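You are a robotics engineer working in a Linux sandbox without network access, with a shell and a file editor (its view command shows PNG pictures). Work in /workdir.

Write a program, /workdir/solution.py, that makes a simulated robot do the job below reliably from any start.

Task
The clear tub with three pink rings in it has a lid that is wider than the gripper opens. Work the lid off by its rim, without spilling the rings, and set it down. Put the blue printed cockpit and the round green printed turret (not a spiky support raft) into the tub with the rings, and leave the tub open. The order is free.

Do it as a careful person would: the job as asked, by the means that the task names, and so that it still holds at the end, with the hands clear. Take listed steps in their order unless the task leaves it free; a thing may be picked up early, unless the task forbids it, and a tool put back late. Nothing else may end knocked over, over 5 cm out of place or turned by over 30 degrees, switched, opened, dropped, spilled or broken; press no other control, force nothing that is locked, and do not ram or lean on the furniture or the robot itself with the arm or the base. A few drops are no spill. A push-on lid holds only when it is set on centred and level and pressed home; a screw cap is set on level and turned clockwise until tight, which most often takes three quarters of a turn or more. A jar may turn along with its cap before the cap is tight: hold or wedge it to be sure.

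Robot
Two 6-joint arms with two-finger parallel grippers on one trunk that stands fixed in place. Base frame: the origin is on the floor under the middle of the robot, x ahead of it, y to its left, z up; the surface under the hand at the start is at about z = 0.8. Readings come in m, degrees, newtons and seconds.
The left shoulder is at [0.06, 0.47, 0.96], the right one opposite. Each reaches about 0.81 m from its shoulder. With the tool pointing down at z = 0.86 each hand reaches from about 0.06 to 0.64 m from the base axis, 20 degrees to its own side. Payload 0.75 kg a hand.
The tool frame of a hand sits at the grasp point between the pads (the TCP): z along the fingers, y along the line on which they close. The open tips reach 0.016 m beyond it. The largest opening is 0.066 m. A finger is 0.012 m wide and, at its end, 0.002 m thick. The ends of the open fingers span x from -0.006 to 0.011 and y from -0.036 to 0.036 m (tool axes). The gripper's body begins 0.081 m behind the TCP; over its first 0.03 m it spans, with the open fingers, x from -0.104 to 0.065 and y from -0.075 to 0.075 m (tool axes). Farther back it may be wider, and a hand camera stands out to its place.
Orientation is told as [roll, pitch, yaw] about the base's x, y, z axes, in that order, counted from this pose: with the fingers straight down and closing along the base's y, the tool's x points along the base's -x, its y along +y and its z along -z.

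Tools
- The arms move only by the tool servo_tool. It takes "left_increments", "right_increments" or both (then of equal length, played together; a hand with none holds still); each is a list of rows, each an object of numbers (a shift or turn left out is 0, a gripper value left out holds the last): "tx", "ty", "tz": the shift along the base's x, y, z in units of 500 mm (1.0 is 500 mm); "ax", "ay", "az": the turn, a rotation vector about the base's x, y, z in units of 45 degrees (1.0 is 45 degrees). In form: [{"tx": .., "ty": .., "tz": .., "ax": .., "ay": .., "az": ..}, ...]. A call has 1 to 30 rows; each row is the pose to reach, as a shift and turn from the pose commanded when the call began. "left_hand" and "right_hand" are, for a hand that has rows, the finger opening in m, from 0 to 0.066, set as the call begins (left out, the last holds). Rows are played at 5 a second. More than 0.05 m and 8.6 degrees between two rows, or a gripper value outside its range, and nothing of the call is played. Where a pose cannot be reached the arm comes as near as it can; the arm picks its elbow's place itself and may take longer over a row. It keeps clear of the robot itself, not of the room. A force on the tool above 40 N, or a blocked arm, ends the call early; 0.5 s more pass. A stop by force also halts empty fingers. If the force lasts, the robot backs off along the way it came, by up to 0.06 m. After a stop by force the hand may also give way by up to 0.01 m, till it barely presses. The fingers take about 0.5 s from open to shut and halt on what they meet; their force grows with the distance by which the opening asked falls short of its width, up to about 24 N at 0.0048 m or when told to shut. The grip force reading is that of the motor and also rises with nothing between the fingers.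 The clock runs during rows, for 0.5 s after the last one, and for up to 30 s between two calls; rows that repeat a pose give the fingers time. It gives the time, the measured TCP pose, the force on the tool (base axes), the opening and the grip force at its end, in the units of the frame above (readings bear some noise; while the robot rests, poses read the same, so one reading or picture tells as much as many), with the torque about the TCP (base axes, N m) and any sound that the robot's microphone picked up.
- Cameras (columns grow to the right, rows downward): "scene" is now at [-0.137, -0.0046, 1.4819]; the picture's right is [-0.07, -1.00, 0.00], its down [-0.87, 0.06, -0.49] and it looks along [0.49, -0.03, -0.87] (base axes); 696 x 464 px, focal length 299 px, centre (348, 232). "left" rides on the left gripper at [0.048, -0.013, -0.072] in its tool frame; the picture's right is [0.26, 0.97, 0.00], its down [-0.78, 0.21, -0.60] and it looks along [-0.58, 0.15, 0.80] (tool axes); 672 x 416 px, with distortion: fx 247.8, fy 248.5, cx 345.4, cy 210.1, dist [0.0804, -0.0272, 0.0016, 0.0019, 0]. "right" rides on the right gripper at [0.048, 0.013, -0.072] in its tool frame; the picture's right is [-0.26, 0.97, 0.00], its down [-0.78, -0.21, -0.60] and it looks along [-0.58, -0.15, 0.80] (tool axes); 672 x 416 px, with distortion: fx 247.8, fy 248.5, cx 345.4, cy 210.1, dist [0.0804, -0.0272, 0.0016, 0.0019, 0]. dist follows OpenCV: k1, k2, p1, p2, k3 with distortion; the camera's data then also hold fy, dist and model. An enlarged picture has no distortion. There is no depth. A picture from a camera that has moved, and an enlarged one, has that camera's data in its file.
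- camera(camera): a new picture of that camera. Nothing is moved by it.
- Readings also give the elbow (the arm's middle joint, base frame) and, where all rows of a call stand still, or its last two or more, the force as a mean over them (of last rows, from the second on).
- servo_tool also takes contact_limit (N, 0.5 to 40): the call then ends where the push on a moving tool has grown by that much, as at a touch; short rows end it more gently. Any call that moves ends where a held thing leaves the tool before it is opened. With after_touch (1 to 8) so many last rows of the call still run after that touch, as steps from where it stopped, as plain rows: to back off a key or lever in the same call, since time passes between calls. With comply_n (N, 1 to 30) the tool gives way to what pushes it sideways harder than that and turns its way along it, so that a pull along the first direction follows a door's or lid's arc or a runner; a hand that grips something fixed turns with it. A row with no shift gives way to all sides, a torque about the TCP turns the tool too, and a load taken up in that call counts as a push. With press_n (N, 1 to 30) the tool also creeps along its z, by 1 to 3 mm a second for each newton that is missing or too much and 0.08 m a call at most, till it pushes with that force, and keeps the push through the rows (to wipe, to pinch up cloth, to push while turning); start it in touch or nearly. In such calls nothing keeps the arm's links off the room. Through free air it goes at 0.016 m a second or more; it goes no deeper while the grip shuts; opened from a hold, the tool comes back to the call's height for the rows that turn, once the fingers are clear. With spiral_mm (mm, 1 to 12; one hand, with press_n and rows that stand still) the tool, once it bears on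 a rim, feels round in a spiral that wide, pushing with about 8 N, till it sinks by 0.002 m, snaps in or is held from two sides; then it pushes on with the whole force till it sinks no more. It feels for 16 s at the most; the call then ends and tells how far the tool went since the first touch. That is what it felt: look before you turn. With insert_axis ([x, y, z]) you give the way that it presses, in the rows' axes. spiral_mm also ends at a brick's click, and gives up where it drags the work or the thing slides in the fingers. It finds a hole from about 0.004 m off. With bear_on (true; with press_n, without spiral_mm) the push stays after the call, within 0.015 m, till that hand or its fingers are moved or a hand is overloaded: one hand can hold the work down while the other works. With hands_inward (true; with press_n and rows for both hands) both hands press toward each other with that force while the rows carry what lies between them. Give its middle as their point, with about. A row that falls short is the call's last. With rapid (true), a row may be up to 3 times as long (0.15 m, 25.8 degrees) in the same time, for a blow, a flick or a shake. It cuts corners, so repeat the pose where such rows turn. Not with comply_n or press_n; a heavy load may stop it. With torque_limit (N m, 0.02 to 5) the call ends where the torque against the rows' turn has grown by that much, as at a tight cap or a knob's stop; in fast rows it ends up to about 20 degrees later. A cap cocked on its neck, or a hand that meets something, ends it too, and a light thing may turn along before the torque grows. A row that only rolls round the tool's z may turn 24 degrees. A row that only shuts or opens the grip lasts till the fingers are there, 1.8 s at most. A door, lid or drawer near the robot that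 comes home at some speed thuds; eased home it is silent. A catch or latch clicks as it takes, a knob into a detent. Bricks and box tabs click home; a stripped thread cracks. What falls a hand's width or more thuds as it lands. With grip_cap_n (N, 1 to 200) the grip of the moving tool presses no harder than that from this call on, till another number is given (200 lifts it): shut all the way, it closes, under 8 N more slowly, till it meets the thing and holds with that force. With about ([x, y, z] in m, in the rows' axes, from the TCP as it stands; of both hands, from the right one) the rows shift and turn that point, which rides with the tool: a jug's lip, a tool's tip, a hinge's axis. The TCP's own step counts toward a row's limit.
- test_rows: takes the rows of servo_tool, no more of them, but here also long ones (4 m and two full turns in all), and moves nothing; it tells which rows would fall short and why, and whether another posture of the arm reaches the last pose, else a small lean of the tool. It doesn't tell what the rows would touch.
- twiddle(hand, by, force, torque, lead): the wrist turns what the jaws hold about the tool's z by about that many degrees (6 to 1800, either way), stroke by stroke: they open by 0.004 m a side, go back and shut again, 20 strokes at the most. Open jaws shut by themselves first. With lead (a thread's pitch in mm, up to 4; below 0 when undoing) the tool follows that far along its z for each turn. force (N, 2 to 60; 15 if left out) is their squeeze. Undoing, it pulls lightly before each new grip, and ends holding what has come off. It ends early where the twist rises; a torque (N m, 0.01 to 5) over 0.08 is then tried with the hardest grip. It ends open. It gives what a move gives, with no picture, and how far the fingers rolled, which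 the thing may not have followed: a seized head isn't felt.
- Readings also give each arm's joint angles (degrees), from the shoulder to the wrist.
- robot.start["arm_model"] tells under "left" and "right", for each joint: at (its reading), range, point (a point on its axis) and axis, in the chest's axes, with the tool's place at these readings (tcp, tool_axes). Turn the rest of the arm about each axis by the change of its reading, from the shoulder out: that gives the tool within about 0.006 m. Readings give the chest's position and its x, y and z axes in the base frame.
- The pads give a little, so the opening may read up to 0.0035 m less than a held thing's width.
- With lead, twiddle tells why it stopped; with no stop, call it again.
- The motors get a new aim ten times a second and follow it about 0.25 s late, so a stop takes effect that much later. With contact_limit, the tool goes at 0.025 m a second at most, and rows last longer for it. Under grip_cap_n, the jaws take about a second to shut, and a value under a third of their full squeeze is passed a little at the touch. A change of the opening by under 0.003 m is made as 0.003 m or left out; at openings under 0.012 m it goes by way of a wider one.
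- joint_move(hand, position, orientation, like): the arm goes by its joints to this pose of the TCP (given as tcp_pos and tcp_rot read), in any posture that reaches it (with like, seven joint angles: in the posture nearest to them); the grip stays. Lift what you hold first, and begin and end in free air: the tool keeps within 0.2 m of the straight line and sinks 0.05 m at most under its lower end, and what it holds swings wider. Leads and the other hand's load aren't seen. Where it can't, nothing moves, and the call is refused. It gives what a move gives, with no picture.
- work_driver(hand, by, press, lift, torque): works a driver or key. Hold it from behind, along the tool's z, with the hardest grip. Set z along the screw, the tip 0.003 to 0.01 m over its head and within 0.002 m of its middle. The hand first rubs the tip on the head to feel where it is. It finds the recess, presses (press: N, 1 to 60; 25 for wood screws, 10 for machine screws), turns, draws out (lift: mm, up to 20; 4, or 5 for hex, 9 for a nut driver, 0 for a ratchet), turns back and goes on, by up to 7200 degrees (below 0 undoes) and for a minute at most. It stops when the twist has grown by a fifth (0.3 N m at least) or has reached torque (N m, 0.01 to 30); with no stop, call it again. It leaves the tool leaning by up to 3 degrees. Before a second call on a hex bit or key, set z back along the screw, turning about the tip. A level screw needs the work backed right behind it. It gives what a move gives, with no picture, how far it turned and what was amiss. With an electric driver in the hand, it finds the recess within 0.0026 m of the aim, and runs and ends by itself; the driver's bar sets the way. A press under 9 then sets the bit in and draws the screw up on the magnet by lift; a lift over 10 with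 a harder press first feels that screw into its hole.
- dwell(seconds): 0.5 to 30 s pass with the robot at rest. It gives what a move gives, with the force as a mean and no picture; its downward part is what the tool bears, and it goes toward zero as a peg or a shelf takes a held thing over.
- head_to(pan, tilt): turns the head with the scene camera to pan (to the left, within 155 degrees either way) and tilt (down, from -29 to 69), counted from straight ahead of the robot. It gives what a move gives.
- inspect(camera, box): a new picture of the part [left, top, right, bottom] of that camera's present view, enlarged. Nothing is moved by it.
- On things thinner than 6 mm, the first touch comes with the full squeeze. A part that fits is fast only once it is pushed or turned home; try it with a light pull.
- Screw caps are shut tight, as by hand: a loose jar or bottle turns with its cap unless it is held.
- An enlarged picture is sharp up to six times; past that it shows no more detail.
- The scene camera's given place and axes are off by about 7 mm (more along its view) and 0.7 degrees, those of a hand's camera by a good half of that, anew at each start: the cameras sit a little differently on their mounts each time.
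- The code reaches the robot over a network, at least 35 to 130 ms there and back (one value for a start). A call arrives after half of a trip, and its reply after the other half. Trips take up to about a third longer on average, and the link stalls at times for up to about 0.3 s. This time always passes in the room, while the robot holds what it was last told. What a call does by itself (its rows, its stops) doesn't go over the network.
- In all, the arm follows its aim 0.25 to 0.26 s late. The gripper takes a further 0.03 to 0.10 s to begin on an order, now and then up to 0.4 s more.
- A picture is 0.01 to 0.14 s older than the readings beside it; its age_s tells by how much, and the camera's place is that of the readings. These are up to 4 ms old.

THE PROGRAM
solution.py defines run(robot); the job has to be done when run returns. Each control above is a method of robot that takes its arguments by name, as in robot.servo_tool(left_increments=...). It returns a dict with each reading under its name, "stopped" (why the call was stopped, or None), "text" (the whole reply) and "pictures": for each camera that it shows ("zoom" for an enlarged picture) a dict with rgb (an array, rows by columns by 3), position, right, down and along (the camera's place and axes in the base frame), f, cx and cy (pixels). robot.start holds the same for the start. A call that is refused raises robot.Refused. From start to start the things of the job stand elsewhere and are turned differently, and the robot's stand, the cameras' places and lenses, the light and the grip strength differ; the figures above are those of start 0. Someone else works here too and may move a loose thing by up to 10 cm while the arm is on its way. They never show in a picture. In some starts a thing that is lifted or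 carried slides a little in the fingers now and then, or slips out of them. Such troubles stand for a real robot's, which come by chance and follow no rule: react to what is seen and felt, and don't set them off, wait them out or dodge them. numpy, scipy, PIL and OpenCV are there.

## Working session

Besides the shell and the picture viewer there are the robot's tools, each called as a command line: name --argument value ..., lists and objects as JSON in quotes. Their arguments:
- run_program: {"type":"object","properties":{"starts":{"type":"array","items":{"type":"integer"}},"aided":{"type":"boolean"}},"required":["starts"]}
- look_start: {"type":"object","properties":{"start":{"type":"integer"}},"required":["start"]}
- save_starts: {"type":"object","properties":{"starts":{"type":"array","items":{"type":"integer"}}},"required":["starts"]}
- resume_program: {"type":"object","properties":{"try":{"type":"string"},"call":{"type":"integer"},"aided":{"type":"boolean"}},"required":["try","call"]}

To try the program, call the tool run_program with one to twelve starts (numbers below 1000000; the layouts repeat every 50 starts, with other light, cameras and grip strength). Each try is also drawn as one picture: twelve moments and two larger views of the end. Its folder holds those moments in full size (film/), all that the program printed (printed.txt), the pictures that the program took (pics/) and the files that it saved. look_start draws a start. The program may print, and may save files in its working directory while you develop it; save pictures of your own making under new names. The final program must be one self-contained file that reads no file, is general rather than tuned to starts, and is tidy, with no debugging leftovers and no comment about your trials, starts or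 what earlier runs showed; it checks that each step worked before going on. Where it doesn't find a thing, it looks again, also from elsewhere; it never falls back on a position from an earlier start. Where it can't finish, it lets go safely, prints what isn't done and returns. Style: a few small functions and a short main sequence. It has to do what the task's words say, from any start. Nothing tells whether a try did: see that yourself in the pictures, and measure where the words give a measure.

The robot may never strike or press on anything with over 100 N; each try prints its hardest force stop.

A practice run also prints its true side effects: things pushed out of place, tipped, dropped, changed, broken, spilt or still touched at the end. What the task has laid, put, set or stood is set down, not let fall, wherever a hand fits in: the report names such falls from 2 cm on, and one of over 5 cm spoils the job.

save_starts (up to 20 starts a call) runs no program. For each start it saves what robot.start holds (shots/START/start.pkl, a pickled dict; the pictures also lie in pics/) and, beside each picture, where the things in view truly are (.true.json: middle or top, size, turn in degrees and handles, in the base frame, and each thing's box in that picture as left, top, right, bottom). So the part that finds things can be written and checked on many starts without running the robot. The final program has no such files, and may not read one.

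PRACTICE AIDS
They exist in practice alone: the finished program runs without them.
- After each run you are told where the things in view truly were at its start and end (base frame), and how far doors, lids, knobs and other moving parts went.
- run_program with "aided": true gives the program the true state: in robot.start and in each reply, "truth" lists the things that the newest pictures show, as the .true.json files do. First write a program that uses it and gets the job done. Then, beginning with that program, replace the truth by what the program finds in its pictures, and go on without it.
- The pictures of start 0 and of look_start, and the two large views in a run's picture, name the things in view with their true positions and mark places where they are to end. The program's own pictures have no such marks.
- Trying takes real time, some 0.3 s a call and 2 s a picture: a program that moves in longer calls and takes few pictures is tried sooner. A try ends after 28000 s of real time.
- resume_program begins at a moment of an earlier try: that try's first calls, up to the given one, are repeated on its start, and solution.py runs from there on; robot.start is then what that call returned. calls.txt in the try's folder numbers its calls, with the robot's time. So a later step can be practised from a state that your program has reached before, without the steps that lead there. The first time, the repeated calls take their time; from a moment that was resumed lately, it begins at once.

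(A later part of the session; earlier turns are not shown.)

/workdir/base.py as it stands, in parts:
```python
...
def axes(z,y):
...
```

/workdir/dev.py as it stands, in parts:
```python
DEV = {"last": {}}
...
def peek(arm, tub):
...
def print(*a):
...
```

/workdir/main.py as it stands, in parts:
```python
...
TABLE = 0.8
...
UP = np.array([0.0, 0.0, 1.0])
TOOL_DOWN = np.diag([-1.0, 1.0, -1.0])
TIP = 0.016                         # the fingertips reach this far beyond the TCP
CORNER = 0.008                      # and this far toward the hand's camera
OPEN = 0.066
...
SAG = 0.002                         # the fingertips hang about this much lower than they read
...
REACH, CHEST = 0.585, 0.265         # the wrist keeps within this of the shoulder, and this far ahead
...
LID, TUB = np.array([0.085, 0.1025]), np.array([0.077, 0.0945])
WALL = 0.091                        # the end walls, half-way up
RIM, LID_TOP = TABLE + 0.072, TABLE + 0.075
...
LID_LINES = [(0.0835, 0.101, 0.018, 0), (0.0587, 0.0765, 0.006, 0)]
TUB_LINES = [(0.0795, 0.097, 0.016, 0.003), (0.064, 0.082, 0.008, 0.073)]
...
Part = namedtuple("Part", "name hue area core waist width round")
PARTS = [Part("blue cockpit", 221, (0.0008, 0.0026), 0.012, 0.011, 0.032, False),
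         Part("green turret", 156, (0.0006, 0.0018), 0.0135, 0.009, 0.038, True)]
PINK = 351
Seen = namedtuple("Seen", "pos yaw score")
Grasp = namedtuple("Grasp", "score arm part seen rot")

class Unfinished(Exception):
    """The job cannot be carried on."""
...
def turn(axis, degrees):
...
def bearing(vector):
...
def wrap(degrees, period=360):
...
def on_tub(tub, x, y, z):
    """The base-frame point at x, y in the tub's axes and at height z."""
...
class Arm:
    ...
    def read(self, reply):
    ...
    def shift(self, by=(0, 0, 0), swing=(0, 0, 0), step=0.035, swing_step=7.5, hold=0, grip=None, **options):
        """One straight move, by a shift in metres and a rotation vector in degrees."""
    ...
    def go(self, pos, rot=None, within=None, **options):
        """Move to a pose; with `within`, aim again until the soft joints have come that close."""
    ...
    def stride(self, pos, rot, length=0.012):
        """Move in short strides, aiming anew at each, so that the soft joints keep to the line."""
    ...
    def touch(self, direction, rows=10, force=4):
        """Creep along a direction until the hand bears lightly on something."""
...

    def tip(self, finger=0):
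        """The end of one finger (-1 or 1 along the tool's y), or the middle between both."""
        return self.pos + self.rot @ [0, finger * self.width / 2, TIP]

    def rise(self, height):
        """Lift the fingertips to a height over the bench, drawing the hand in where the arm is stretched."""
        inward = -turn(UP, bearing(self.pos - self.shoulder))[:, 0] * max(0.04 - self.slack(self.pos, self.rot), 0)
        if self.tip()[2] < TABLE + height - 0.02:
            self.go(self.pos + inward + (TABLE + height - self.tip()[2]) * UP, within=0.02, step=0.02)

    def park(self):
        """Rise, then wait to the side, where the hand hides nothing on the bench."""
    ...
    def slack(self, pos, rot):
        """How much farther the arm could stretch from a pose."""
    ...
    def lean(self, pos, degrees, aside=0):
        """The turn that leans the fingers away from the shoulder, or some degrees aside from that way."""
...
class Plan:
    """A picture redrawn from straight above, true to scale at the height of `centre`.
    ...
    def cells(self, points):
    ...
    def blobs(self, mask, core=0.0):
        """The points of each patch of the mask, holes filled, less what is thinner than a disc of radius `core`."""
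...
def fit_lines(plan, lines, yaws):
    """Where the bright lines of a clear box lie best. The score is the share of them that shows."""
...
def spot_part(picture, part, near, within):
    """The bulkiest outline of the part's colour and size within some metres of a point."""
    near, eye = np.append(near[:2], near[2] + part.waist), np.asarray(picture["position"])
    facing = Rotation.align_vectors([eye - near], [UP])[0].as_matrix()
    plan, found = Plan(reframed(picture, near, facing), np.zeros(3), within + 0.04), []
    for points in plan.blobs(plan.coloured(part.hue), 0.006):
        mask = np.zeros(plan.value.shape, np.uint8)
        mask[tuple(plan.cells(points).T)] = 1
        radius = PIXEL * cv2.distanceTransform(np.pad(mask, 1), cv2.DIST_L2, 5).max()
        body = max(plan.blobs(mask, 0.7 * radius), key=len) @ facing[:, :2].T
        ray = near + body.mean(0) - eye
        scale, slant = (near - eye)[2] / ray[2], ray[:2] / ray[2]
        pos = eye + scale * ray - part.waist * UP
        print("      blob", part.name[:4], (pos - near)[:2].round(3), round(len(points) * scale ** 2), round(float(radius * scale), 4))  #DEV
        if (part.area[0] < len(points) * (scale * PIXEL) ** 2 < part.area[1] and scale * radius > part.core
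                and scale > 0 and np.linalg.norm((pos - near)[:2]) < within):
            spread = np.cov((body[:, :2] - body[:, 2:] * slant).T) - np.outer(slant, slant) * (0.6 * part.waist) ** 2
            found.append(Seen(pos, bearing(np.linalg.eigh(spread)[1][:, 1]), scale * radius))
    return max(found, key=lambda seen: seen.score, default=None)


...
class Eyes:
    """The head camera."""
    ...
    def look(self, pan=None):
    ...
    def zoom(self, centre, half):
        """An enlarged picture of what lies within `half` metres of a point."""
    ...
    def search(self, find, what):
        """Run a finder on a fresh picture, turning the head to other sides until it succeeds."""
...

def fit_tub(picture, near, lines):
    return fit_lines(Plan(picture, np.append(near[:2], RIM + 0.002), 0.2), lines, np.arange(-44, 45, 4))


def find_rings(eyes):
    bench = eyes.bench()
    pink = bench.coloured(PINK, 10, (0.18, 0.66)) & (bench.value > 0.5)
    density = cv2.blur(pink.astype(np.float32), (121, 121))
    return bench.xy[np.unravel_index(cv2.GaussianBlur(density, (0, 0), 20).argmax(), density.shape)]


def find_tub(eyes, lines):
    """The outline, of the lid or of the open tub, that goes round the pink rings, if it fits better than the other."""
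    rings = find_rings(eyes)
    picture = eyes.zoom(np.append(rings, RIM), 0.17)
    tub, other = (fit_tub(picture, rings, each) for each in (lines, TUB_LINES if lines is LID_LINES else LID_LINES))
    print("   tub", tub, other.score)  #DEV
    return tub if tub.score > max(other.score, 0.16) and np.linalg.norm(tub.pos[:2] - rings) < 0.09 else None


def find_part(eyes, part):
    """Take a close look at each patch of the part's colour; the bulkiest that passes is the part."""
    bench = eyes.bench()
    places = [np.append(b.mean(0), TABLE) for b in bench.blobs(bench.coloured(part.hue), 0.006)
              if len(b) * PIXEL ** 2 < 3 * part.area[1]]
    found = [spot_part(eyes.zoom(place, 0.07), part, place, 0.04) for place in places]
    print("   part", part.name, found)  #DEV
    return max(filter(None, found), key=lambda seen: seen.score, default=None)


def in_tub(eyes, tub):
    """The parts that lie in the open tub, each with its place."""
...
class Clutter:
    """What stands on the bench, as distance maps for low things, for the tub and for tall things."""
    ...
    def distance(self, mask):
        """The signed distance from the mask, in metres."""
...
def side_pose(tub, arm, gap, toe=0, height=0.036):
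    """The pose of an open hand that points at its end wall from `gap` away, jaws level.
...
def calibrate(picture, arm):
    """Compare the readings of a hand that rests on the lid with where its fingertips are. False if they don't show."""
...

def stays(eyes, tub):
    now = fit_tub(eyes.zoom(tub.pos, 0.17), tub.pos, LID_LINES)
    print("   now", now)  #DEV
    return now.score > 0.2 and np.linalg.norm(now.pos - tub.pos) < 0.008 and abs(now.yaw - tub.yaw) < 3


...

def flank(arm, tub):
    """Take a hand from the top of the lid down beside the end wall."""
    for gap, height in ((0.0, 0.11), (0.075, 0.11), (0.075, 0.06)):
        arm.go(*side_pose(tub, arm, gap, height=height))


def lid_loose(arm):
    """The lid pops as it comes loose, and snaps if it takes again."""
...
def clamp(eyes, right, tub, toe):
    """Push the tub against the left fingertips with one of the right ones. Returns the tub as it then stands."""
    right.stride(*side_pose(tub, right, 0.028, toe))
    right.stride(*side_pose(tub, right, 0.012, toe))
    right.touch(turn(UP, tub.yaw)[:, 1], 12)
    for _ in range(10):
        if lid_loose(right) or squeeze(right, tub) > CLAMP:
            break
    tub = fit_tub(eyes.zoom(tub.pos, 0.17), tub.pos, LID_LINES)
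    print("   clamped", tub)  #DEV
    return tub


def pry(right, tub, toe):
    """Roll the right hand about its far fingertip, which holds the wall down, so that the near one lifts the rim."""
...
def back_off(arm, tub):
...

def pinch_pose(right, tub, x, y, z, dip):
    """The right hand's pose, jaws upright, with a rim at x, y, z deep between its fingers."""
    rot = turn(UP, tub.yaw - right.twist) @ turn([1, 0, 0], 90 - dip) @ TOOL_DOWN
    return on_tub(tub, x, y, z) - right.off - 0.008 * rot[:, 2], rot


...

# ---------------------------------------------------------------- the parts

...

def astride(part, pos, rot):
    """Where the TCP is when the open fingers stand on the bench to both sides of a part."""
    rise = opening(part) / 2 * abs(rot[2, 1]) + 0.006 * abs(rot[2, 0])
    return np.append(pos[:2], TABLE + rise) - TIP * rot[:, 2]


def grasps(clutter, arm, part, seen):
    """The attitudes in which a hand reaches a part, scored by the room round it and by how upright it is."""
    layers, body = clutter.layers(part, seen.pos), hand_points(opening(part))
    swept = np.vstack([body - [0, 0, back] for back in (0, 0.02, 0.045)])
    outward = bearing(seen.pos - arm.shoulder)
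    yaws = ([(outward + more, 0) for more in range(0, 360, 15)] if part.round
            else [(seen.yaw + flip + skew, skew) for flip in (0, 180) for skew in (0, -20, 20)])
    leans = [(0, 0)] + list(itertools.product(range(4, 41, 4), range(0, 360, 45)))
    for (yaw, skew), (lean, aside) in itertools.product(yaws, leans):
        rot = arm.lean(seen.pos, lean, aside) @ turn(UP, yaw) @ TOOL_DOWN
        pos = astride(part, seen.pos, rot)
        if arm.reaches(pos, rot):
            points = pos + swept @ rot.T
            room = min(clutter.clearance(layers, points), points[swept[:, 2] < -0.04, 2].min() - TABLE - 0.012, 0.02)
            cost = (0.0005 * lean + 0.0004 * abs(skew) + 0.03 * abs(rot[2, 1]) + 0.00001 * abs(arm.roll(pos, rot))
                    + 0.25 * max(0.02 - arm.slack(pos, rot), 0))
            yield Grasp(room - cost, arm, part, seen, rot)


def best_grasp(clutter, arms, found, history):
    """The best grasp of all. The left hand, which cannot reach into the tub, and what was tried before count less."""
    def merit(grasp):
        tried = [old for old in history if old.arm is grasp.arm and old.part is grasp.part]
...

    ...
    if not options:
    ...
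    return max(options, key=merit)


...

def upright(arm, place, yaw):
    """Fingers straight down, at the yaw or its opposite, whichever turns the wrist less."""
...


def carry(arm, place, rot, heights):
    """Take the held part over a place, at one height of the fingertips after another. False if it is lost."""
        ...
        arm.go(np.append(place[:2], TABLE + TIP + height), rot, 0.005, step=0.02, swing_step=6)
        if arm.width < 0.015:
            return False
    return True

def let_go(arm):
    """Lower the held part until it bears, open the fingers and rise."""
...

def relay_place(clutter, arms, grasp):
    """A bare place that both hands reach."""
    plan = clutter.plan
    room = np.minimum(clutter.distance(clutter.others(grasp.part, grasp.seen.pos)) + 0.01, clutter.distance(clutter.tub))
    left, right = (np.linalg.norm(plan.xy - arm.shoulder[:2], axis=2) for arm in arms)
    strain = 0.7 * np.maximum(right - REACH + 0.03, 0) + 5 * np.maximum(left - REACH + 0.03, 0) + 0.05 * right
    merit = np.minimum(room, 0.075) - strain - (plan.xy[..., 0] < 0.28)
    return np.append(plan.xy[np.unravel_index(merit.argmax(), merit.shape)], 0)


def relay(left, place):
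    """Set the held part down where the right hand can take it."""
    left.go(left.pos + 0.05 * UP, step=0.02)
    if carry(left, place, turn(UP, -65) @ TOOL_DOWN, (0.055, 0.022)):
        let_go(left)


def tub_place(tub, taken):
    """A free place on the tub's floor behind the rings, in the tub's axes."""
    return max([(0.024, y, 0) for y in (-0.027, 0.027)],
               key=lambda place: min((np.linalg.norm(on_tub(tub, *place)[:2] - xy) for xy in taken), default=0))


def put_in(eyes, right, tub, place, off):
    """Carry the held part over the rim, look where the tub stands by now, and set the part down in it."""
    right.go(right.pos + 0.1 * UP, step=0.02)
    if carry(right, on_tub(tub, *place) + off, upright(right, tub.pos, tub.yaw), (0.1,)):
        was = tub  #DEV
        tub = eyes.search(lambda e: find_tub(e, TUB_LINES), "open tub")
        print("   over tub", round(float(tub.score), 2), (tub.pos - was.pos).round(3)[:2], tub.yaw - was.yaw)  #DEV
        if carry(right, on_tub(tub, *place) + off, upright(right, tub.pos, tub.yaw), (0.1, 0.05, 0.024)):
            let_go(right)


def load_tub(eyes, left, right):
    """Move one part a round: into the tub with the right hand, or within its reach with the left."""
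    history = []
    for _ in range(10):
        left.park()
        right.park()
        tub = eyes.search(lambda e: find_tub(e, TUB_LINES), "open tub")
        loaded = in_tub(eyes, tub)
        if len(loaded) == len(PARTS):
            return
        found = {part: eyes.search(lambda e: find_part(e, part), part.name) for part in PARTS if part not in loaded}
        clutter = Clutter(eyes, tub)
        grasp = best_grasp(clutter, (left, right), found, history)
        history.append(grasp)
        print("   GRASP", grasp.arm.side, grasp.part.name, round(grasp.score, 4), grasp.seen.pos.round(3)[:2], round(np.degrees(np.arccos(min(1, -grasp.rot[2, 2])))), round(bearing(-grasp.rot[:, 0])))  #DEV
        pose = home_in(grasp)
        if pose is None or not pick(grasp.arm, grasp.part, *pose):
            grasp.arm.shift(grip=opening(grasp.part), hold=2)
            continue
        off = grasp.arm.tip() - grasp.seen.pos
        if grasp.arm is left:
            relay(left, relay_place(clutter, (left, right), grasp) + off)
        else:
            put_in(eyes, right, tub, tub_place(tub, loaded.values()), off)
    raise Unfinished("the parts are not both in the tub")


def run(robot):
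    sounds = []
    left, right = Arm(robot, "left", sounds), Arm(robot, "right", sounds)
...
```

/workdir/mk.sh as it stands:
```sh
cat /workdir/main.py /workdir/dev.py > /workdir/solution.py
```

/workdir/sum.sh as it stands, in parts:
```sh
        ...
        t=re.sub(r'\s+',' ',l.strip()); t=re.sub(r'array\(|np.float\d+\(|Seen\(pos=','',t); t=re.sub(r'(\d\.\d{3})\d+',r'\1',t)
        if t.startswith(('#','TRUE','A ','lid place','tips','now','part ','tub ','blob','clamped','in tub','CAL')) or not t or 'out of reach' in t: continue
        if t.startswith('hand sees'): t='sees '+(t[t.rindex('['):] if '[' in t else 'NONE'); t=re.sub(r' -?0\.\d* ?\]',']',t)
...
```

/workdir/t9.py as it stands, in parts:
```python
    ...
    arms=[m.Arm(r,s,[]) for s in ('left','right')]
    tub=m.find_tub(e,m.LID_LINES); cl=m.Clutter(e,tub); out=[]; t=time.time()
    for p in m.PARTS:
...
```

```bash
cd /workdir && python - <<'E'
s=open('main.py').read()
def rep(a,b,n=1):
    global s
    assert s.count(a)==n,(s.count(a),a)
    s=s.replace(a,b)
def block(start,end,new):
    global s
    i=s.index(start); j=s.index(end,i) if end else len(s)
    s=s[:i]+new+s[j:]

rep('''Grasp = namedtuple(''','''Tub = namedtuple("Tub", "pos yaw score covered")
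Grasp = namedtuple(''')
rep('''        if self.tip()[2] < TABLE + height - 0.02:
            self.go(self.pos + inward + (TABLE + height - self.tip()[2]) * UP, within=0.02, step=0.02)
''','''        if self.tip()[2] < TABLE + height:
            self.go(self.pos + inward + (TABLE + height - self.tip()[2]) * UP, within=0.012, step=0.02)
''')
rep('''        body = max(plan.blobs(mask, 0.7 * radius), key=len) @ facing[:, :2].T''','''        body = max(plan.blobs(mask, 0.8 * radius), key=len) @ facing[:, :2].T''')
rep('''round(len(points) * scale ** 2)''','''round(len(body) * scale ** 2)''')
rep('''part.area[0] < len(points) * (scale''','''part.area[0] < len(body) * (scale''')
block('def fit_tub(','def find_rings','''def fit_tub(picture, near, covered):
    plan = Plan(picture, np.append(near[:2], RIM + 0.002), 0.2)
    return Tub(*fit_lines(plan, LID_LINES if covered else TUB_LINES, np.arange(-44, 45, 4)), covered)


''')
block('def find_tub(','def find_part(','''def find_tub(eyes):
    """The outline that goes round the pink rings: the lid's, or that of the open tub."""
    rings = find_rings(eyes)
    picture = eyes.zoom(np.append(rings, RIM), 0.17)
    lid, bare = fit_tub(picture, rings, True), fit_tub(picture, rings, False)
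    print("   tub", lid, bare)  #DEV
    fits = [lid, bare] if lid.score > min(bare.score + 0.025, 0.29) else [bare]
    return next((tub for tub in fits if tub.score > 0.16 and np.linalg.norm(tub.pos[:2] - rings) < 0.09), None)


def survey(eyes, left, right):
    """Take both hands out of the way and find the tub."""
    left.park()
    right.park()
    return eyes.search(find_tub, "tub")


''')
block('def stays(','def flank(','''def refit(eyes, tub):
    return fit_tub(eyes.zoom(tub.pos, 0.17), tub.pos, True)


def stays(eyes, tub):
    now = refit(eyes, tub)
    print("   now", now)  #DEV
    return now.score > 0.2 and np.linalg.norm(now.pos - tub.pos) < 0.008 and abs(now.yaw - tub.yaw) < 3


def feel_lid(eyes, left, right, tub):
    """Rest both hands on the lid to learn how far off their readings are. False if that fails or the tub has moved."""
    for arm, opening in ((left, 0.056), (right, OPEN)):
        arm.go(*side_pose(tub, arm, 0.02, height=0.17), grip=opening)
        arm.go(*side_pose(tub, arm, 0.0, height=0.135))
    if not stays(eyes, tub):
        return False
    for arm in (left, right):
        arm.stride(*side_pose(tub, arm, -0.02, height=0.105), 0.02)
        arm.touch(-UP, 14)
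    picture = eyes.zoom(tub.pos, 0.15)
    return stays(eyes, tub) and calibrate(picture, left) and calibrate(picture, right)


''')
rep('''    tub = fit_tub(eyes.zoom(tub.pos, 0.17), tub.pos, LID_LINES)
    print("   clamped", tub)  #DEV
    return tub
''','''    return refit(eyes, tub)
''')
block('def pinch_pose(','# ---------------------------------------------------------------- the parts','''def loosen(eyes, right, tub):
    """Pry at the lid's right end, at one angle after another, until it stays loose. Returns the tub."""
    for toe in (4.5, 1.5, 7.5, -1.5):
        if lid_loose(right):
            break
        right.go(*side_pose(tub, right, 0.05, toe))
        tub = clamp(eyes, right, tub, toe)
        pry(right, tub, toe)
        print("   popped", lid_loose(right), "toe", toe, "A", (right.tip(-1) + right.off).round(4), "B", (right.tip(1) + right.off).round(4))  #DEV
        right.shift(swing=-8 * turn(UP, tub.yaw)[:, 1], about=(right.tip(-1) - right.pos).tolist())
        back_off(right, tub)
    return refit(eyes, tub)


def pinch_pose(right, tub, x, y, z, dip):
    """The right hand's pose, jaws upright, with a rim at x, y, z deep between its fingers."""
    rot = turn(UP, tub.yaw - right.twist) @ turn([1, 0, 0], 90 - dip) @ TOOL_DOWN
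    return on_tub(tub, x, y, z) - right.off - 0.008 * rot[:, 2], rot


def reach_rim(right, tub):
    """Slide the open jaws over the lid's rim until the lower finger meets the wall."""
    along = turn(UP, tub.yaw)[:, 1]
    pos, rot = pinch_pose(right, tub, 0, -LID[1] - 0.022, RIM + 0.002, 20)
    right.go(pos - 0.025 * along + 0.01 * UP, rot, grip=0.046)
    right.stride(pos, rot)
    right.stride(pos + 0.028 * along, rot, 0.01)
    right.touch(along, 8, 6)


def move_lid(right, tub, poses):
    """Take the rim through some poses. False if the lid is lost on the way."""
    for pose in poses:
        right.go(*pinch_pose(right, tub, *pose), step=0.015, swing_step=3)
        peek(right, tub)  #DEV
        if right.width < 0.005:
            return False
    return True


def lift_lid(eyes, right, tub):
    """Pinch the rim, hinge the lid up, ease the grip so that the tub cannot hang on, and lift. True if it came alone."""
    eyes.look()
    rings = find_rings(eyes)
    if not (right.shut() and lid_loose(right)):
        return False
    right.go(right.pos + 0.032 * UP, step=0.01)
    right.shift(grip=0.018, hold=1)
    if not (right.shut() and move_lid(right, tub, [(0, -WALL, RIM + 0.06, 10), (0, -WALL, RIM + 0.085, 0)])):
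        return False
    eyes.look()
    print("   rings", (find_rings(eyes) - rings).round(3))  #DEV
    if np.linalg.norm(find_rings(eyes) - rings) < 0.025:
        return True
    move_lid(right, tub, [(0, -WALL, RIM + 0.04, 10), (0, -WALL, RIM, 20)])
    return False


def set_lid_down(right, tub, place):
    """Lay the lid at a place in the tub's axes: its far edge first, then the near one on the lower finger."""
    x, y = place[0], place[1] - LID[1] + 0.008
    if move_lid(right, tub, [(x, y, RIM + 0.08, 0), (x, y + 0.004, TABLE + 0.08, 15), (x, y, TABLE + 0.055, 24)]):
        right.shift(grip=0.02, hold=1)
        move_lid(right, tub, [(x, y, TABLE + 0.035, 32), (x, y, TABLE + 0.02, 38)])


def lid_place(clutter, tub):
    """The nearest bare stretch of bench to the right of the tub, in the tub's axes."""
    away = clutter.distance(clutter.things)
    grid = np.array(list(itertools.product(np.linspace(-1, 1, 15), repeat=2))) * LID

    def merit(place):
        points = tub.pos[:2] + (grid + place) @ turn(UP, tub.yaw)[:2, :2].T
        return min(away[tuple(clutter.plan.cells(points).T)].min(), 0.03) - 0.05 * np.linalg.norm(place)

    return max(itertools.product(np.arange(-0.12, 0.121, 0.01), np.arange(-0.23, -0.301, -0.01)), key=merit)


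def take_lid_off(eyes, left, right, tub):
    """One go at the lid: the left hand backs the tub while the right one pries the rim up and takes hold of it."""
    place = lid_place(Clutter(eyes, tub), tub)
    print("   lid place", place)  #DEV
    if not feel_lid(eyes, left, right, tub):
        return
    flank(left, tub)
    flank(right, tub)
    if not stays(eyes, tub):
        return
    left.stride(*side_pose(tub, left, 0.025))
    left.stride(*side_pose(tub, left, -0.003))
    tub = loosen(eyes, right, tub)
    if lid_loose(right):
        reach_rim(right, tub)
    back_off(left, tub)
    left.park()
    if lid_loose(right) and lift_lid(eyes, right, tub):
        set_lid_down(right, tub, place)
    right.shift(0.012 * UP - 0.04 * turn(UP, tub.yaw)[:, 1], step=0.008, grip=0.026)


def lid_on_bench(eyes, tub):
    near = on_tub(tub, 0, -0.26, TABLE + 0.011)
    lid = fit_lines(Plan(eyes.zoom(near, 0.22), near, 0.24), LID_LINES, np.arange(-90, 90, 4))
    print("   LID", lid.score, (lid.pos - near).round(3), lid.yaw)  #DEV
    return lid.score > 0.24


def open_tub(eyes, left, right):
    """Work at the lid until the tub is seen open. True if the lid is then seen lying flat beside it."""
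    for _ in range(8):
        tub = survey(eyes, left, right)
        if lid_loose(right) and not tub.covered:
            return lid_on_bench(eyes, tub)
        take_lid_off(eyes, left, right, tub)
    raise Unfinished("the lid is still on, and the parts are not in the tub")


''')
rep('''    def tip(self, finger=0):''','''    def shut(self):
        """Close the fingers, again if a stop halts them. True if they hold something."""
        for _ in range(3):
            if not self.shift(grip=0.0, hold=2)["stopped"]:
                break
        return self.holding

    def tip(self, finger=0):''')
block('def astride(','def grasps(','''def astride(part, pos, rot):
    """Where the TCP is when the open fingers stand on the bench to both sides of a part, a little past it if they lean."""
    rise = opening(part) / 2 * abs(rot[2, 1]) + max(-CORNER * rot[2, 0], 0.004 * rot[2, 0])
    return np.append(pos[:2] + 0.008 * rot[:2, 2], TABLE + rise) - TIP * rot[:, 2]


''')
rep('range(4, 41, 4)','range(4, 45, 4)')
rep('0.03 * abs(rot[2, 1])','0.05 * abs(rot[2, 1])')
rep('0.25 * max(0.02 - arm.slack(pos, rot), 0)','0.3 * max(0.03 - arm.slack(pos, rot), 0)')
block('def best_grasp(','def upright(','''def tries(history, grasp):
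    return [old for old in history if old.arm is grasp.arm and old.part is grasp.part]


def best_grasp(clutter, arms, found, history):
    """The best grasp of all. The left hand, which cannot reach into the tub, and what was tried before count less."""
    def merit(grasp):
        tried = tries(history, grasp)
        alike = sum(np.trace(old.rot.T @ grasp.rot) > 2.8 for old in tried)
        return grasp.score - 0.003 * alike - (0.012 + 0.02 * len(tried) if grasp.arm.side == "left" else 0)

    options = [grasp for part, seen in found.items() for arm in arms for grasp in grasps(clutter, arm, part, seen)]
    if not options:
        raise Unfinished("I cannot reach the " + " or the ".join(part.name for part in found))
    return max(options, key=merit)


def home_in(eyes, grasp):
    """Close in on the part by the hand's camera. Returns the pose that straddles it, or None if it has been moved."""
    arm, part, seen, rot = grasp[1:]
    pos = astride(part, seen.pos, rot)
    arm.go(pos - 0.08 * rot[:, 2] + 0.07 * UP, rot, grip=opening(part))
    arm.go(pos - 0.08 * rot[:, 2], rot, within=0.01)
    now = spot_part(eyes.zoom(seen.pos, 0.13), part, seen.pos, 0.11)
    print("   head", None if now is None else (now.pos - seen.pos).round(3)[:2])  #DEV
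    if now is not None and np.linalg.norm(now.pos - seen.pos) > 0.02:
        return None
    for within in (0.05, 0.025):
        before, seen = seen, spot_part(arm.picture(), part, np.append(seen.pos[:2], TABLE + SAG), within)
        print("   hand sees", seen, None if seen is None else (seen.pos - before.pos).round(4))  #DEV
        if seen is None:
            return None
        if not part.round:
            rot = turn(UP, wrap(seen.yaw - before.yaw, 180)) @ rot
        rot = arm.lean(seen.pos, np.clip(-350 * arm.slack(astride(part, seen.pos, rot), rot), 0, 6)) @ rot
        pos = astride(part, seen.pos, rot)
        arm.go(pos + SAG * UP - 0.045 * rot[:, 2], rot, within=0.004)
    return pos, rot


def pick(arm, part, pos, rot, tolerance):
    """Feel for the bench, short of the part if the fingers lean, and correct by sight. True when the part is held."""
    aim = pos + SAG * UP - 0.02 * np.append(rot[:2, 2], 0)
    arm.go(aim + 0.015 * UP, rot, step=0.01)
    arm.go(aim + 0.008 * UP, rot)
    arm.touch(-UP, 10)
    for _ in range(3):
        felt = arm.pos[2] - pos[2]
        print("   touch", arm.side, (arm.pos - pos).round(4), round(felt, 4))  #DEV
        if felt > 0.016:
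            return False
        seen = spot_part(arm.picture(), part, np.append(arm.tip()[:2], TABLE + felt), 0.04)
        miss = np.zeros(3) if seen is None else (astride(part, seen.pos, arm.rot) - arm.pos) * [1, 1, 0]
        print("   miss", None if seen is None else round(miss @ np.cross(rot[:, 1], UP), 4), round(miss @ rot[:, 1], 4))  #DEV
        if np.linalg.norm(miss) < 0.006:
            break
        arm.go(arm.pos + miss + 0.008 * UP, rot, within=0.004, step=0.008)
        arm.touch(-UP, 10)
    arm.shift(0.007 * UP)
    arm.shut(); print("   width", arm.width); peek(arm, 0)  #DEV
    return arm.shut() and abs(arm.width - part.width) < tolerance


''')
rep('''        if arm.width < 0.015:
            return False''','''        if arm.width < 0.015:
            return False''')
block('def relay_place(','def tub_place(','''def relay_place(clutter, arms, grasp):
    """A bare place, well away from the bench's edge, that both hands reach."""
    plan = clutter.plan
    others = clutter.distance(clutter.others(grasp.part, grasp.seen.pos))
    room = np.minimum(others + 0.01, clutter.distance(clutter.tub))
    left, right = (np.linalg.norm(plan.xy - arm.shoulder[:2], axis=2) for arm in arms)
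    strain = 0.7 * np.maximum(right - REACH + 0.03, 0) + 5 * np.maximum(left - REACH + 0.03, 0) + 0.05 * right
    merit = np.minimum(room, 0.075) - 3 * np.maximum(0.045 - others, 0) - strain - (plan.xy[..., 0] < 0.28)
    return np.append(plan.xy[np.unravel_index(merit.argmax(), merit.shape)], TABLE)


def relay(clutter, arms, grasp, off):
    """Set the part that the left hand holds down where the right one can take it, carrying it low if the way is clear."""
    place = relay_place(clutter, arms, grasp)
    way = clutter.plan.cells(np.linspace(grasp.seen.pos, place, 20))
    height = 0.05 if clutter.distance(clutter.tub)[tuple(way.T)].min() > 0.065 else 0.1
    print("   relay", place.round(3)[:2], height)  #DEV
    grasp.arm.rise(height)
    if carry(grasp.arm, place + off, turn(UP, -65) @ TOOL_DOWN, (height, 0.022)):
        let_go(grasp.arm)


''')
block('def put_in(',None,'''def put_in(eyes, right, tub, place, off):
    """Carry the held part over the rim, look where the tub stands by now, and set the part down in it."""
    right.rise(0.1)
    if carry(right, on_tub(tub, *place) + off, upright(right, tub.pos, tub.yaw), (0.1,)):
        was = tub  #DEV
        eyes.look()
        tub = find_tub(eyes) or tub
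        print("   over tub", round(float(tub.score), 2), (tub.pos - was.pos).round(3)[:2], tub.yaw - was.yaw)  #DEV
        if carry(right, on_tub(tub, *place) + off, upright(right, tub.pos, tub.yaw), (0.1, 0.05, 0.024)):
            let_go(right)


def load_tub(eyes, left, right):
    """Move one part a round: into the tub with the right hand, or within its reach with the left."""
    history = []
    while True:
        tub = survey(eyes, left, right)
        loaded = in_tub(eyes, tub)
        missing = [part for part in PARTS if part not in loaded]
        if not missing:
            return
        if len(history) == 12:
            raise Unfinished("not in the tub: " + ", ".join(part.name for part in missing))
        found = {part: eyes.search(lambda e: find_part(e, part), part.name) for part in missing}
        clutter = Clutter(eyes, tub)
        grasp = best_grasp(clutter, (left, right), found, history)
        tolerance = 0.006 + 0.003 * len(tries(history, grasp))
        history.append(grasp)
        print("   GRASP", grasp.arm.side, grasp.part.name, round(grasp.score, 4), grasp.seen.pos.round(3)[:2], round(np.degrees(np.arccos(min(1, -grasp.rot[2, 2])))), round(bearing(-grasp.rot[:, 0])))  #DEV
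        pose = home_in(eyes, grasp)
        if pose is None or not pick(grasp.arm, grasp.part, *pose, tolerance):
            grasp.arm.shift(grip=opening(grasp.part), hold=2)
            continue
        off = grasp.arm.tip() - grasp.seen.pos
        if grasp.arm is left:
            relay(clutter, (left, right), grasp, off)
        else:
            put_in(eyes, right, tub, tub_place(tub, loaded.values()), off)


def run(robot):
    sounds = []
    left, right = Arm(robot, "left", sounds), Arm(robot, "right", sounds)
    try:
        eyes = Eyes(robot)
        lid_down = open_tub(eyes, left, right)
        load_tub(eyes, left, right)
        if not lid_down:
            raise Unfinished("both parts are in the open tub, but I do not see the lid lying flat on the bench")
        print("Done: the lid is off and set down, and the cockpit and the turret are in the tub.")
    except (Unfinished, robot.Refused) as trouble:
        print("Not done:", trouble)
        for arm in (left, right):
            if arm.holding:
                arm.touch(-UP, 28)
                let_go(arm)
            arm.park()
''')
open('main.py','w').write(s)
E
python -c "import main" && python t16.py | awk 'NR%2==0 || /turret [234]/'
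```

```text
ockpit 0 55 r 1 m5 r18.4 (-2,-6) y96 | r18.2 (-2,-7) y96 | r18.6 (0,-9) y97
ockpit 0 58 l 2 m4 r17.0 (5,4) y52 | r17.0 (4,5) y54 | r16.4 (2,8) y55
ockpit 0 59 l -1 m2 r17.4 (-2,2) y174 | r17.4 (-3,3) y175 | r17.4 (-5,4) y176
ockpit 0 63 r 5 m1 r17.6 (-4,-1) y115 | r16.8 (-1,-5) y113 | r16.3 (3,-11) y111
ockpit 0 67 l -0 m4 r17.2 (1,4) y99 | r16.2 (0,4) y100 | r16.1 (-0,5) y100
ockpit 0 8 r 7 m3 r18.0 (-4,8) y110 | r17.0 (-1,7) y110 | r16.2 (4,6) y110
ockpit 4 3 r 0 m-2 r16.4 (2,-1) y117 | r16.0 (1,-1) y114 | r14.6 (2,3) y116
ockpit 4 67 r -2 m2 r17.6 (-2,2) y111 | r17.6 (-1,2) y111 | r17.2 (3,5) y109
ockpit 16 64 l 0 m-1 r17.0 (0,3) y15 | r16.2 (-0,2) y15 | r16.2 (-2,1) y16
ockpit 20 13 l -2 m-0 r16.4 (3,1) y73 | r16.4 (-0,-1) y75 | r16.4 (0,-3) y78
turret 0 55 l 1 m4 r16.8 (-5,3) | r16.8 (-6,2) | r17.2 (-7,1)
turret 0 57 l 1 m4 r17.6 (-5,8) | r17.0 (-6,3) | r17.6 (-7,-1)
turret 0 63 r 7 m1 r16.2 (-6,6) | r15.8 (-6,4) | r14.3 (-3,1)
turret 0 67 r -0 m2 r16.8 (-5,0) | r17.0 (-4,0) | r16.8 (-2,1)
turret 0 69 r 3 m1 r16.8 (-3,-5) | r16.8 (-3,-4) | r16.4 (-2,-5)
turret 4 3 r -0 m-2 r15.8 (2,-0) | r15.2 (1,0) | r14.0 (2,2)
turret 4 57 r -1 m7 r17.4 (-1,-6) | r17.2 (-1,-7) | r18.2 (-3,-7)
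turret 4 67 l -1 m4 r16.8 (0,6) | r16.6 (-1,5) | r16.2 (-1,6)
turret 12 3 l 0 m0 r16.8 (-0,2) | r17.0 (-1,2) | r17.4 (-2,2)
turret 20 60 r 3 m3 r15.6 (-6,-8) | r15.0 (-6,-8) | r15.1 (-7,-6)
turret 32 58 r 8 m7 r16.4 (-10,-19) | r16.5 (-10,-21) | r16.5 (-7,-23)
turret 32 58 r -7 m7 r16.0 (-12,3) | r15.6 (-7,-0) | r16.0 (6,-5)
turret 32 58 r 3 m7 r18.2 (-11,9) | r18.2 (-9,6) | r18.2 (-6,2)
turret 36 58 r 8 m7 r16.0 (-24,-22) | r15.8 (-24,-22) | r15.4 (-23,-24)
turret 36 58 r -6 m7 r16.2 (-10,1) | r15.2 (-9,-2) | r14.1 (5,-5)
turret 36 58 r 4 m7 r17.4 (3,-5) | r17.2 (4,-9) | r17.9 (7,-9)
turret 36 58 r 5 m7 r16.8 (-2,-14) | r16.4 (-1,-17) | r16.8 (0,-17)
turret 40 13 l 2 m-0 r15.0 (-9,9) | r14.8 (-11,5) | rnan (nan,nan)
turret 40 58 r 9 m7 r16.0 (-31,-31) | r15.8 (-30,-30) | r15.6 (-30,-29)
turret 40 63 l 1 m-3 r15.2 (-3,0) | r14.6 (-5,-1) | rnan (nan,nan)
turret 40 8 r 9 m3 r15.0 (-32,-22) | r14.6 (-25,-20) | r13.9 (-30,-20)
```

```bash
cd /workdir && python - <<'E'
s=open('main.py').read()
def rep(a,b,n=1):
    global s
    assert s.count(a)==n,(s.count(a),a)
    s=s.replace(a,b)
rep('''    arm.shut(); print("   width", arm.width); peek(arm, 0)  #DEV
    return arm.shut() and abs(arm.width - part.width) < tolerance
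''','''    held = arm.shut()
    print("   width", arm.width); peek(arm, 0)  #DEV
    return held and abs(arm.width - part.width) < tolerance
''')
rep('''        seen = spot_part(arm.picture(), part, np.append(arm.tip()[:2], TABLE + felt), 0.04)
        miss = np.zeros(3) if seen is None else (astride(part, seen.pos, arm.rot) - arm.pos) * [1, 1, 0]
''','''        seen = spot_part(arm.picture(), part._replace(core=0.01), np.append(arm.tip()[:2], TABLE + felt), 0.04)
        miss = ((pos if seen is None else astride(part, seen.pos, arm.rot)) - arm.pos) * [1, 1, 0]
''')
rep('(0.0006, 0.0018), 0.0135','(0.0004, 0.0018), 0.0135')
rep('(0.0008, 0.0026), 0.012','(0.0006, 0.0026), 0.012')
open('main.py','w').write(s)
E
sed -i 's/tub=m.find_tub(e,m.LID_LINES)/tub=m.find_tub(e)/' t9.py && python t9.py
```

```text
0/ cockpit [0.367 0.062] l 0.010 lean12 yaw-81 jaw-3 -> [0.281 0.09 ] r -0.007 lean8 yaw-65 jaw6 |  turret [0.391 0.229] l 0.020 lean0 yaw-36 jaw0 -> [0.281 0.09 ] r -0.007 lean8 yaw-66 jaw6 2.0
2/ cockpit [0.394 0.05 ] l 0.020 lean0 yaw-57 jaw0 -> [0.322 0.016] r 0.012 lean0 yaw-65 jaw0 |  turret [0.432 0.208] l 0.020 lean0 yaw-35 jaw0 -> [0.32  0.014] r 0.014 lean0 yaw17 jaw0 1.9
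4/ cockpit [0.341 0.03 ] l 0.008 lean16 yaw-92 jaw-3 -> [0.286 0.043] r -0.003 lean4 yaw115 jaw-0 |  turret [0.482 0.26 ] l 0.014 lean0 yaw-86 jaw0 -> [0.281 0.038] r 0.002 lean0 yaw-24 jaw0 1.9
6/ cockpit [0.36  0.075] l 0.020 lean0 yaw-4 jaw0 -> [0.354 0.001] r -0.002 lean4 yaw115 jaw2 |  turret [0.401 0.167] l 0.020 lean0 yaw-27 jaw0 -> [0.354 0.001] r 0.004 lean0 yaw-32 jaw0 2.1
7/ cockpit [0.272 0.135] l -0.003 lean0 yaw-25 jaw0 -> [ 0.309 -0.026] r 0.012 lean0 yaw-65 jaw0 |  turret [0.468 0.126] l 0.020 lean0 yaw-25 jaw0 -> [ 0.309 -0.026] r 0.016 lean0 yaw1 jaw0 1.8
8/ cockpit [0.345 0.166] l 0.019 lean0 yaw-126 jaw0 -> [ 0.304 -0.028] r 0.012 lean0 yaw115 jaw0 |  turret [0.555 0.012] r -0.030 lean40 yaw44 jaw0 1.1
9/ cockpit [0.436 0.025] l 0.012 lean4 yaw3 jaw-1 -> [ 0.293 -0.019] r -0.003 lean0 yaw115 jaw0 |  turret [0.35  0.009] r 0.015 lean0 yaw-1 jaw0 1.2
10 cockpit [0.329 0.075] r -0.011 lean20 yaw104 jaw1 |  turret [ 0.547 -0.046] r -0.020 lean20 yaw41 jaw0 0.7
11 cockpit [0.37  0.169] l 0.020 lean0 yaw-36 jaw0 -> [ 0.281 -0.039] r 0.019 lean0 yaw-65 jaw0 |  turret [ 0.412 -0.041] r 0.020 lean0 yaw81 jaw0 1.2
13 cockpit [0.557 0.07 ] l -0.024 lean36 yaw-89 jaw3 -> [0.346 0.047] r -0.009 lean8 yaw115 jaw-1 |  turret [0.614 0.045] l -0.019 lean44 yaw-37 jaw-0 -> [0.346 0.047] r -0.006 lean12 yaw16 jaw-0 1.6
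14 cockpit [0.215 0.19 ] l -0.003 lean16 yaw13 jaw8 -> [0.281 0.012] r 0.018 lean0 yaw-65 jaw0 |  turret [ 0.432 -0.034] r -0.005 lean0 yaw65 jaw0 1.1
17 cockpit [0.354 0.175] l 0.020 lean0 yaw-85 jaw0 -> [0.3   0.018] r 0.012 lean0 yaw-65 jaw0 |  turret [ 0.388 -0.003] r 0.003 lean0 yaw-80 jaw0 1.1
```

```bash
cd /workdir && sed -i 's/0.05 \* abs(rot\[2, 1\])/0.035 * abs(rot[2, 1])/' main.py && python t9.py | grep -E "^(13|8/|10|14|0/)" ; ./mk.sh; python - <<'E'
s=open('/workdir/sum.sh').read()
s=s.replace("'clamped','in tub','CAL'","'clamped','in tub','CAL','relay'")
open('/workdir/sum.sh','w').write(s)
E
```

```text
0/ cockpit [0.367 0.062] l 0.011 lean12 yaw-81 jaw-3 -> [0.281 0.09 ] r -0.006 lean8 yaw-65 jaw6 |  turret [0.391 0.229] l 0.020 lean0 yaw-36 jaw0 -> [0.281 0.09 ] r -0.005 lean8 yaw-66 jaw6 1.7
8/ cockpit [0.345 0.166] l 0.019 lean0 yaw-126 jaw0 -> [ 0.304 -0.028] r 0.012 lean0 yaw115 jaw0 |  turret [0.555 0.012] r -0.030 lean40 yaw44 jaw0 1.1
10 cockpit [0.329 0.075] r -0.011 lean20 yaw104 jaw1 |  turret [ 0.547 -0.046] r -0.020 lean20 yaw41 jaw0 0.7
13 cockpit [0.557 0.07 ] l -0.020 lean24 yaw-110 jaw22 -> [0.346 0.047] r -0.009 lean8 yaw115 jaw-1 |  turret [0.614 0.045] l -0.019 lean44 yaw-37 jaw-0 -> [0.346 0.047] r -0.005 lean8 yaw-29 jaw6 1.6
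14 cockpit [0.215 0.19 ] l -0.001 lean16 yaw13 jaw8 -> [0.281 0.012] r 0.018 lean0 yaw-65 jaw0 |  turret [ 0.432 -0.034] r -0.004 lean4 yaw79 jaw1 1.1
```

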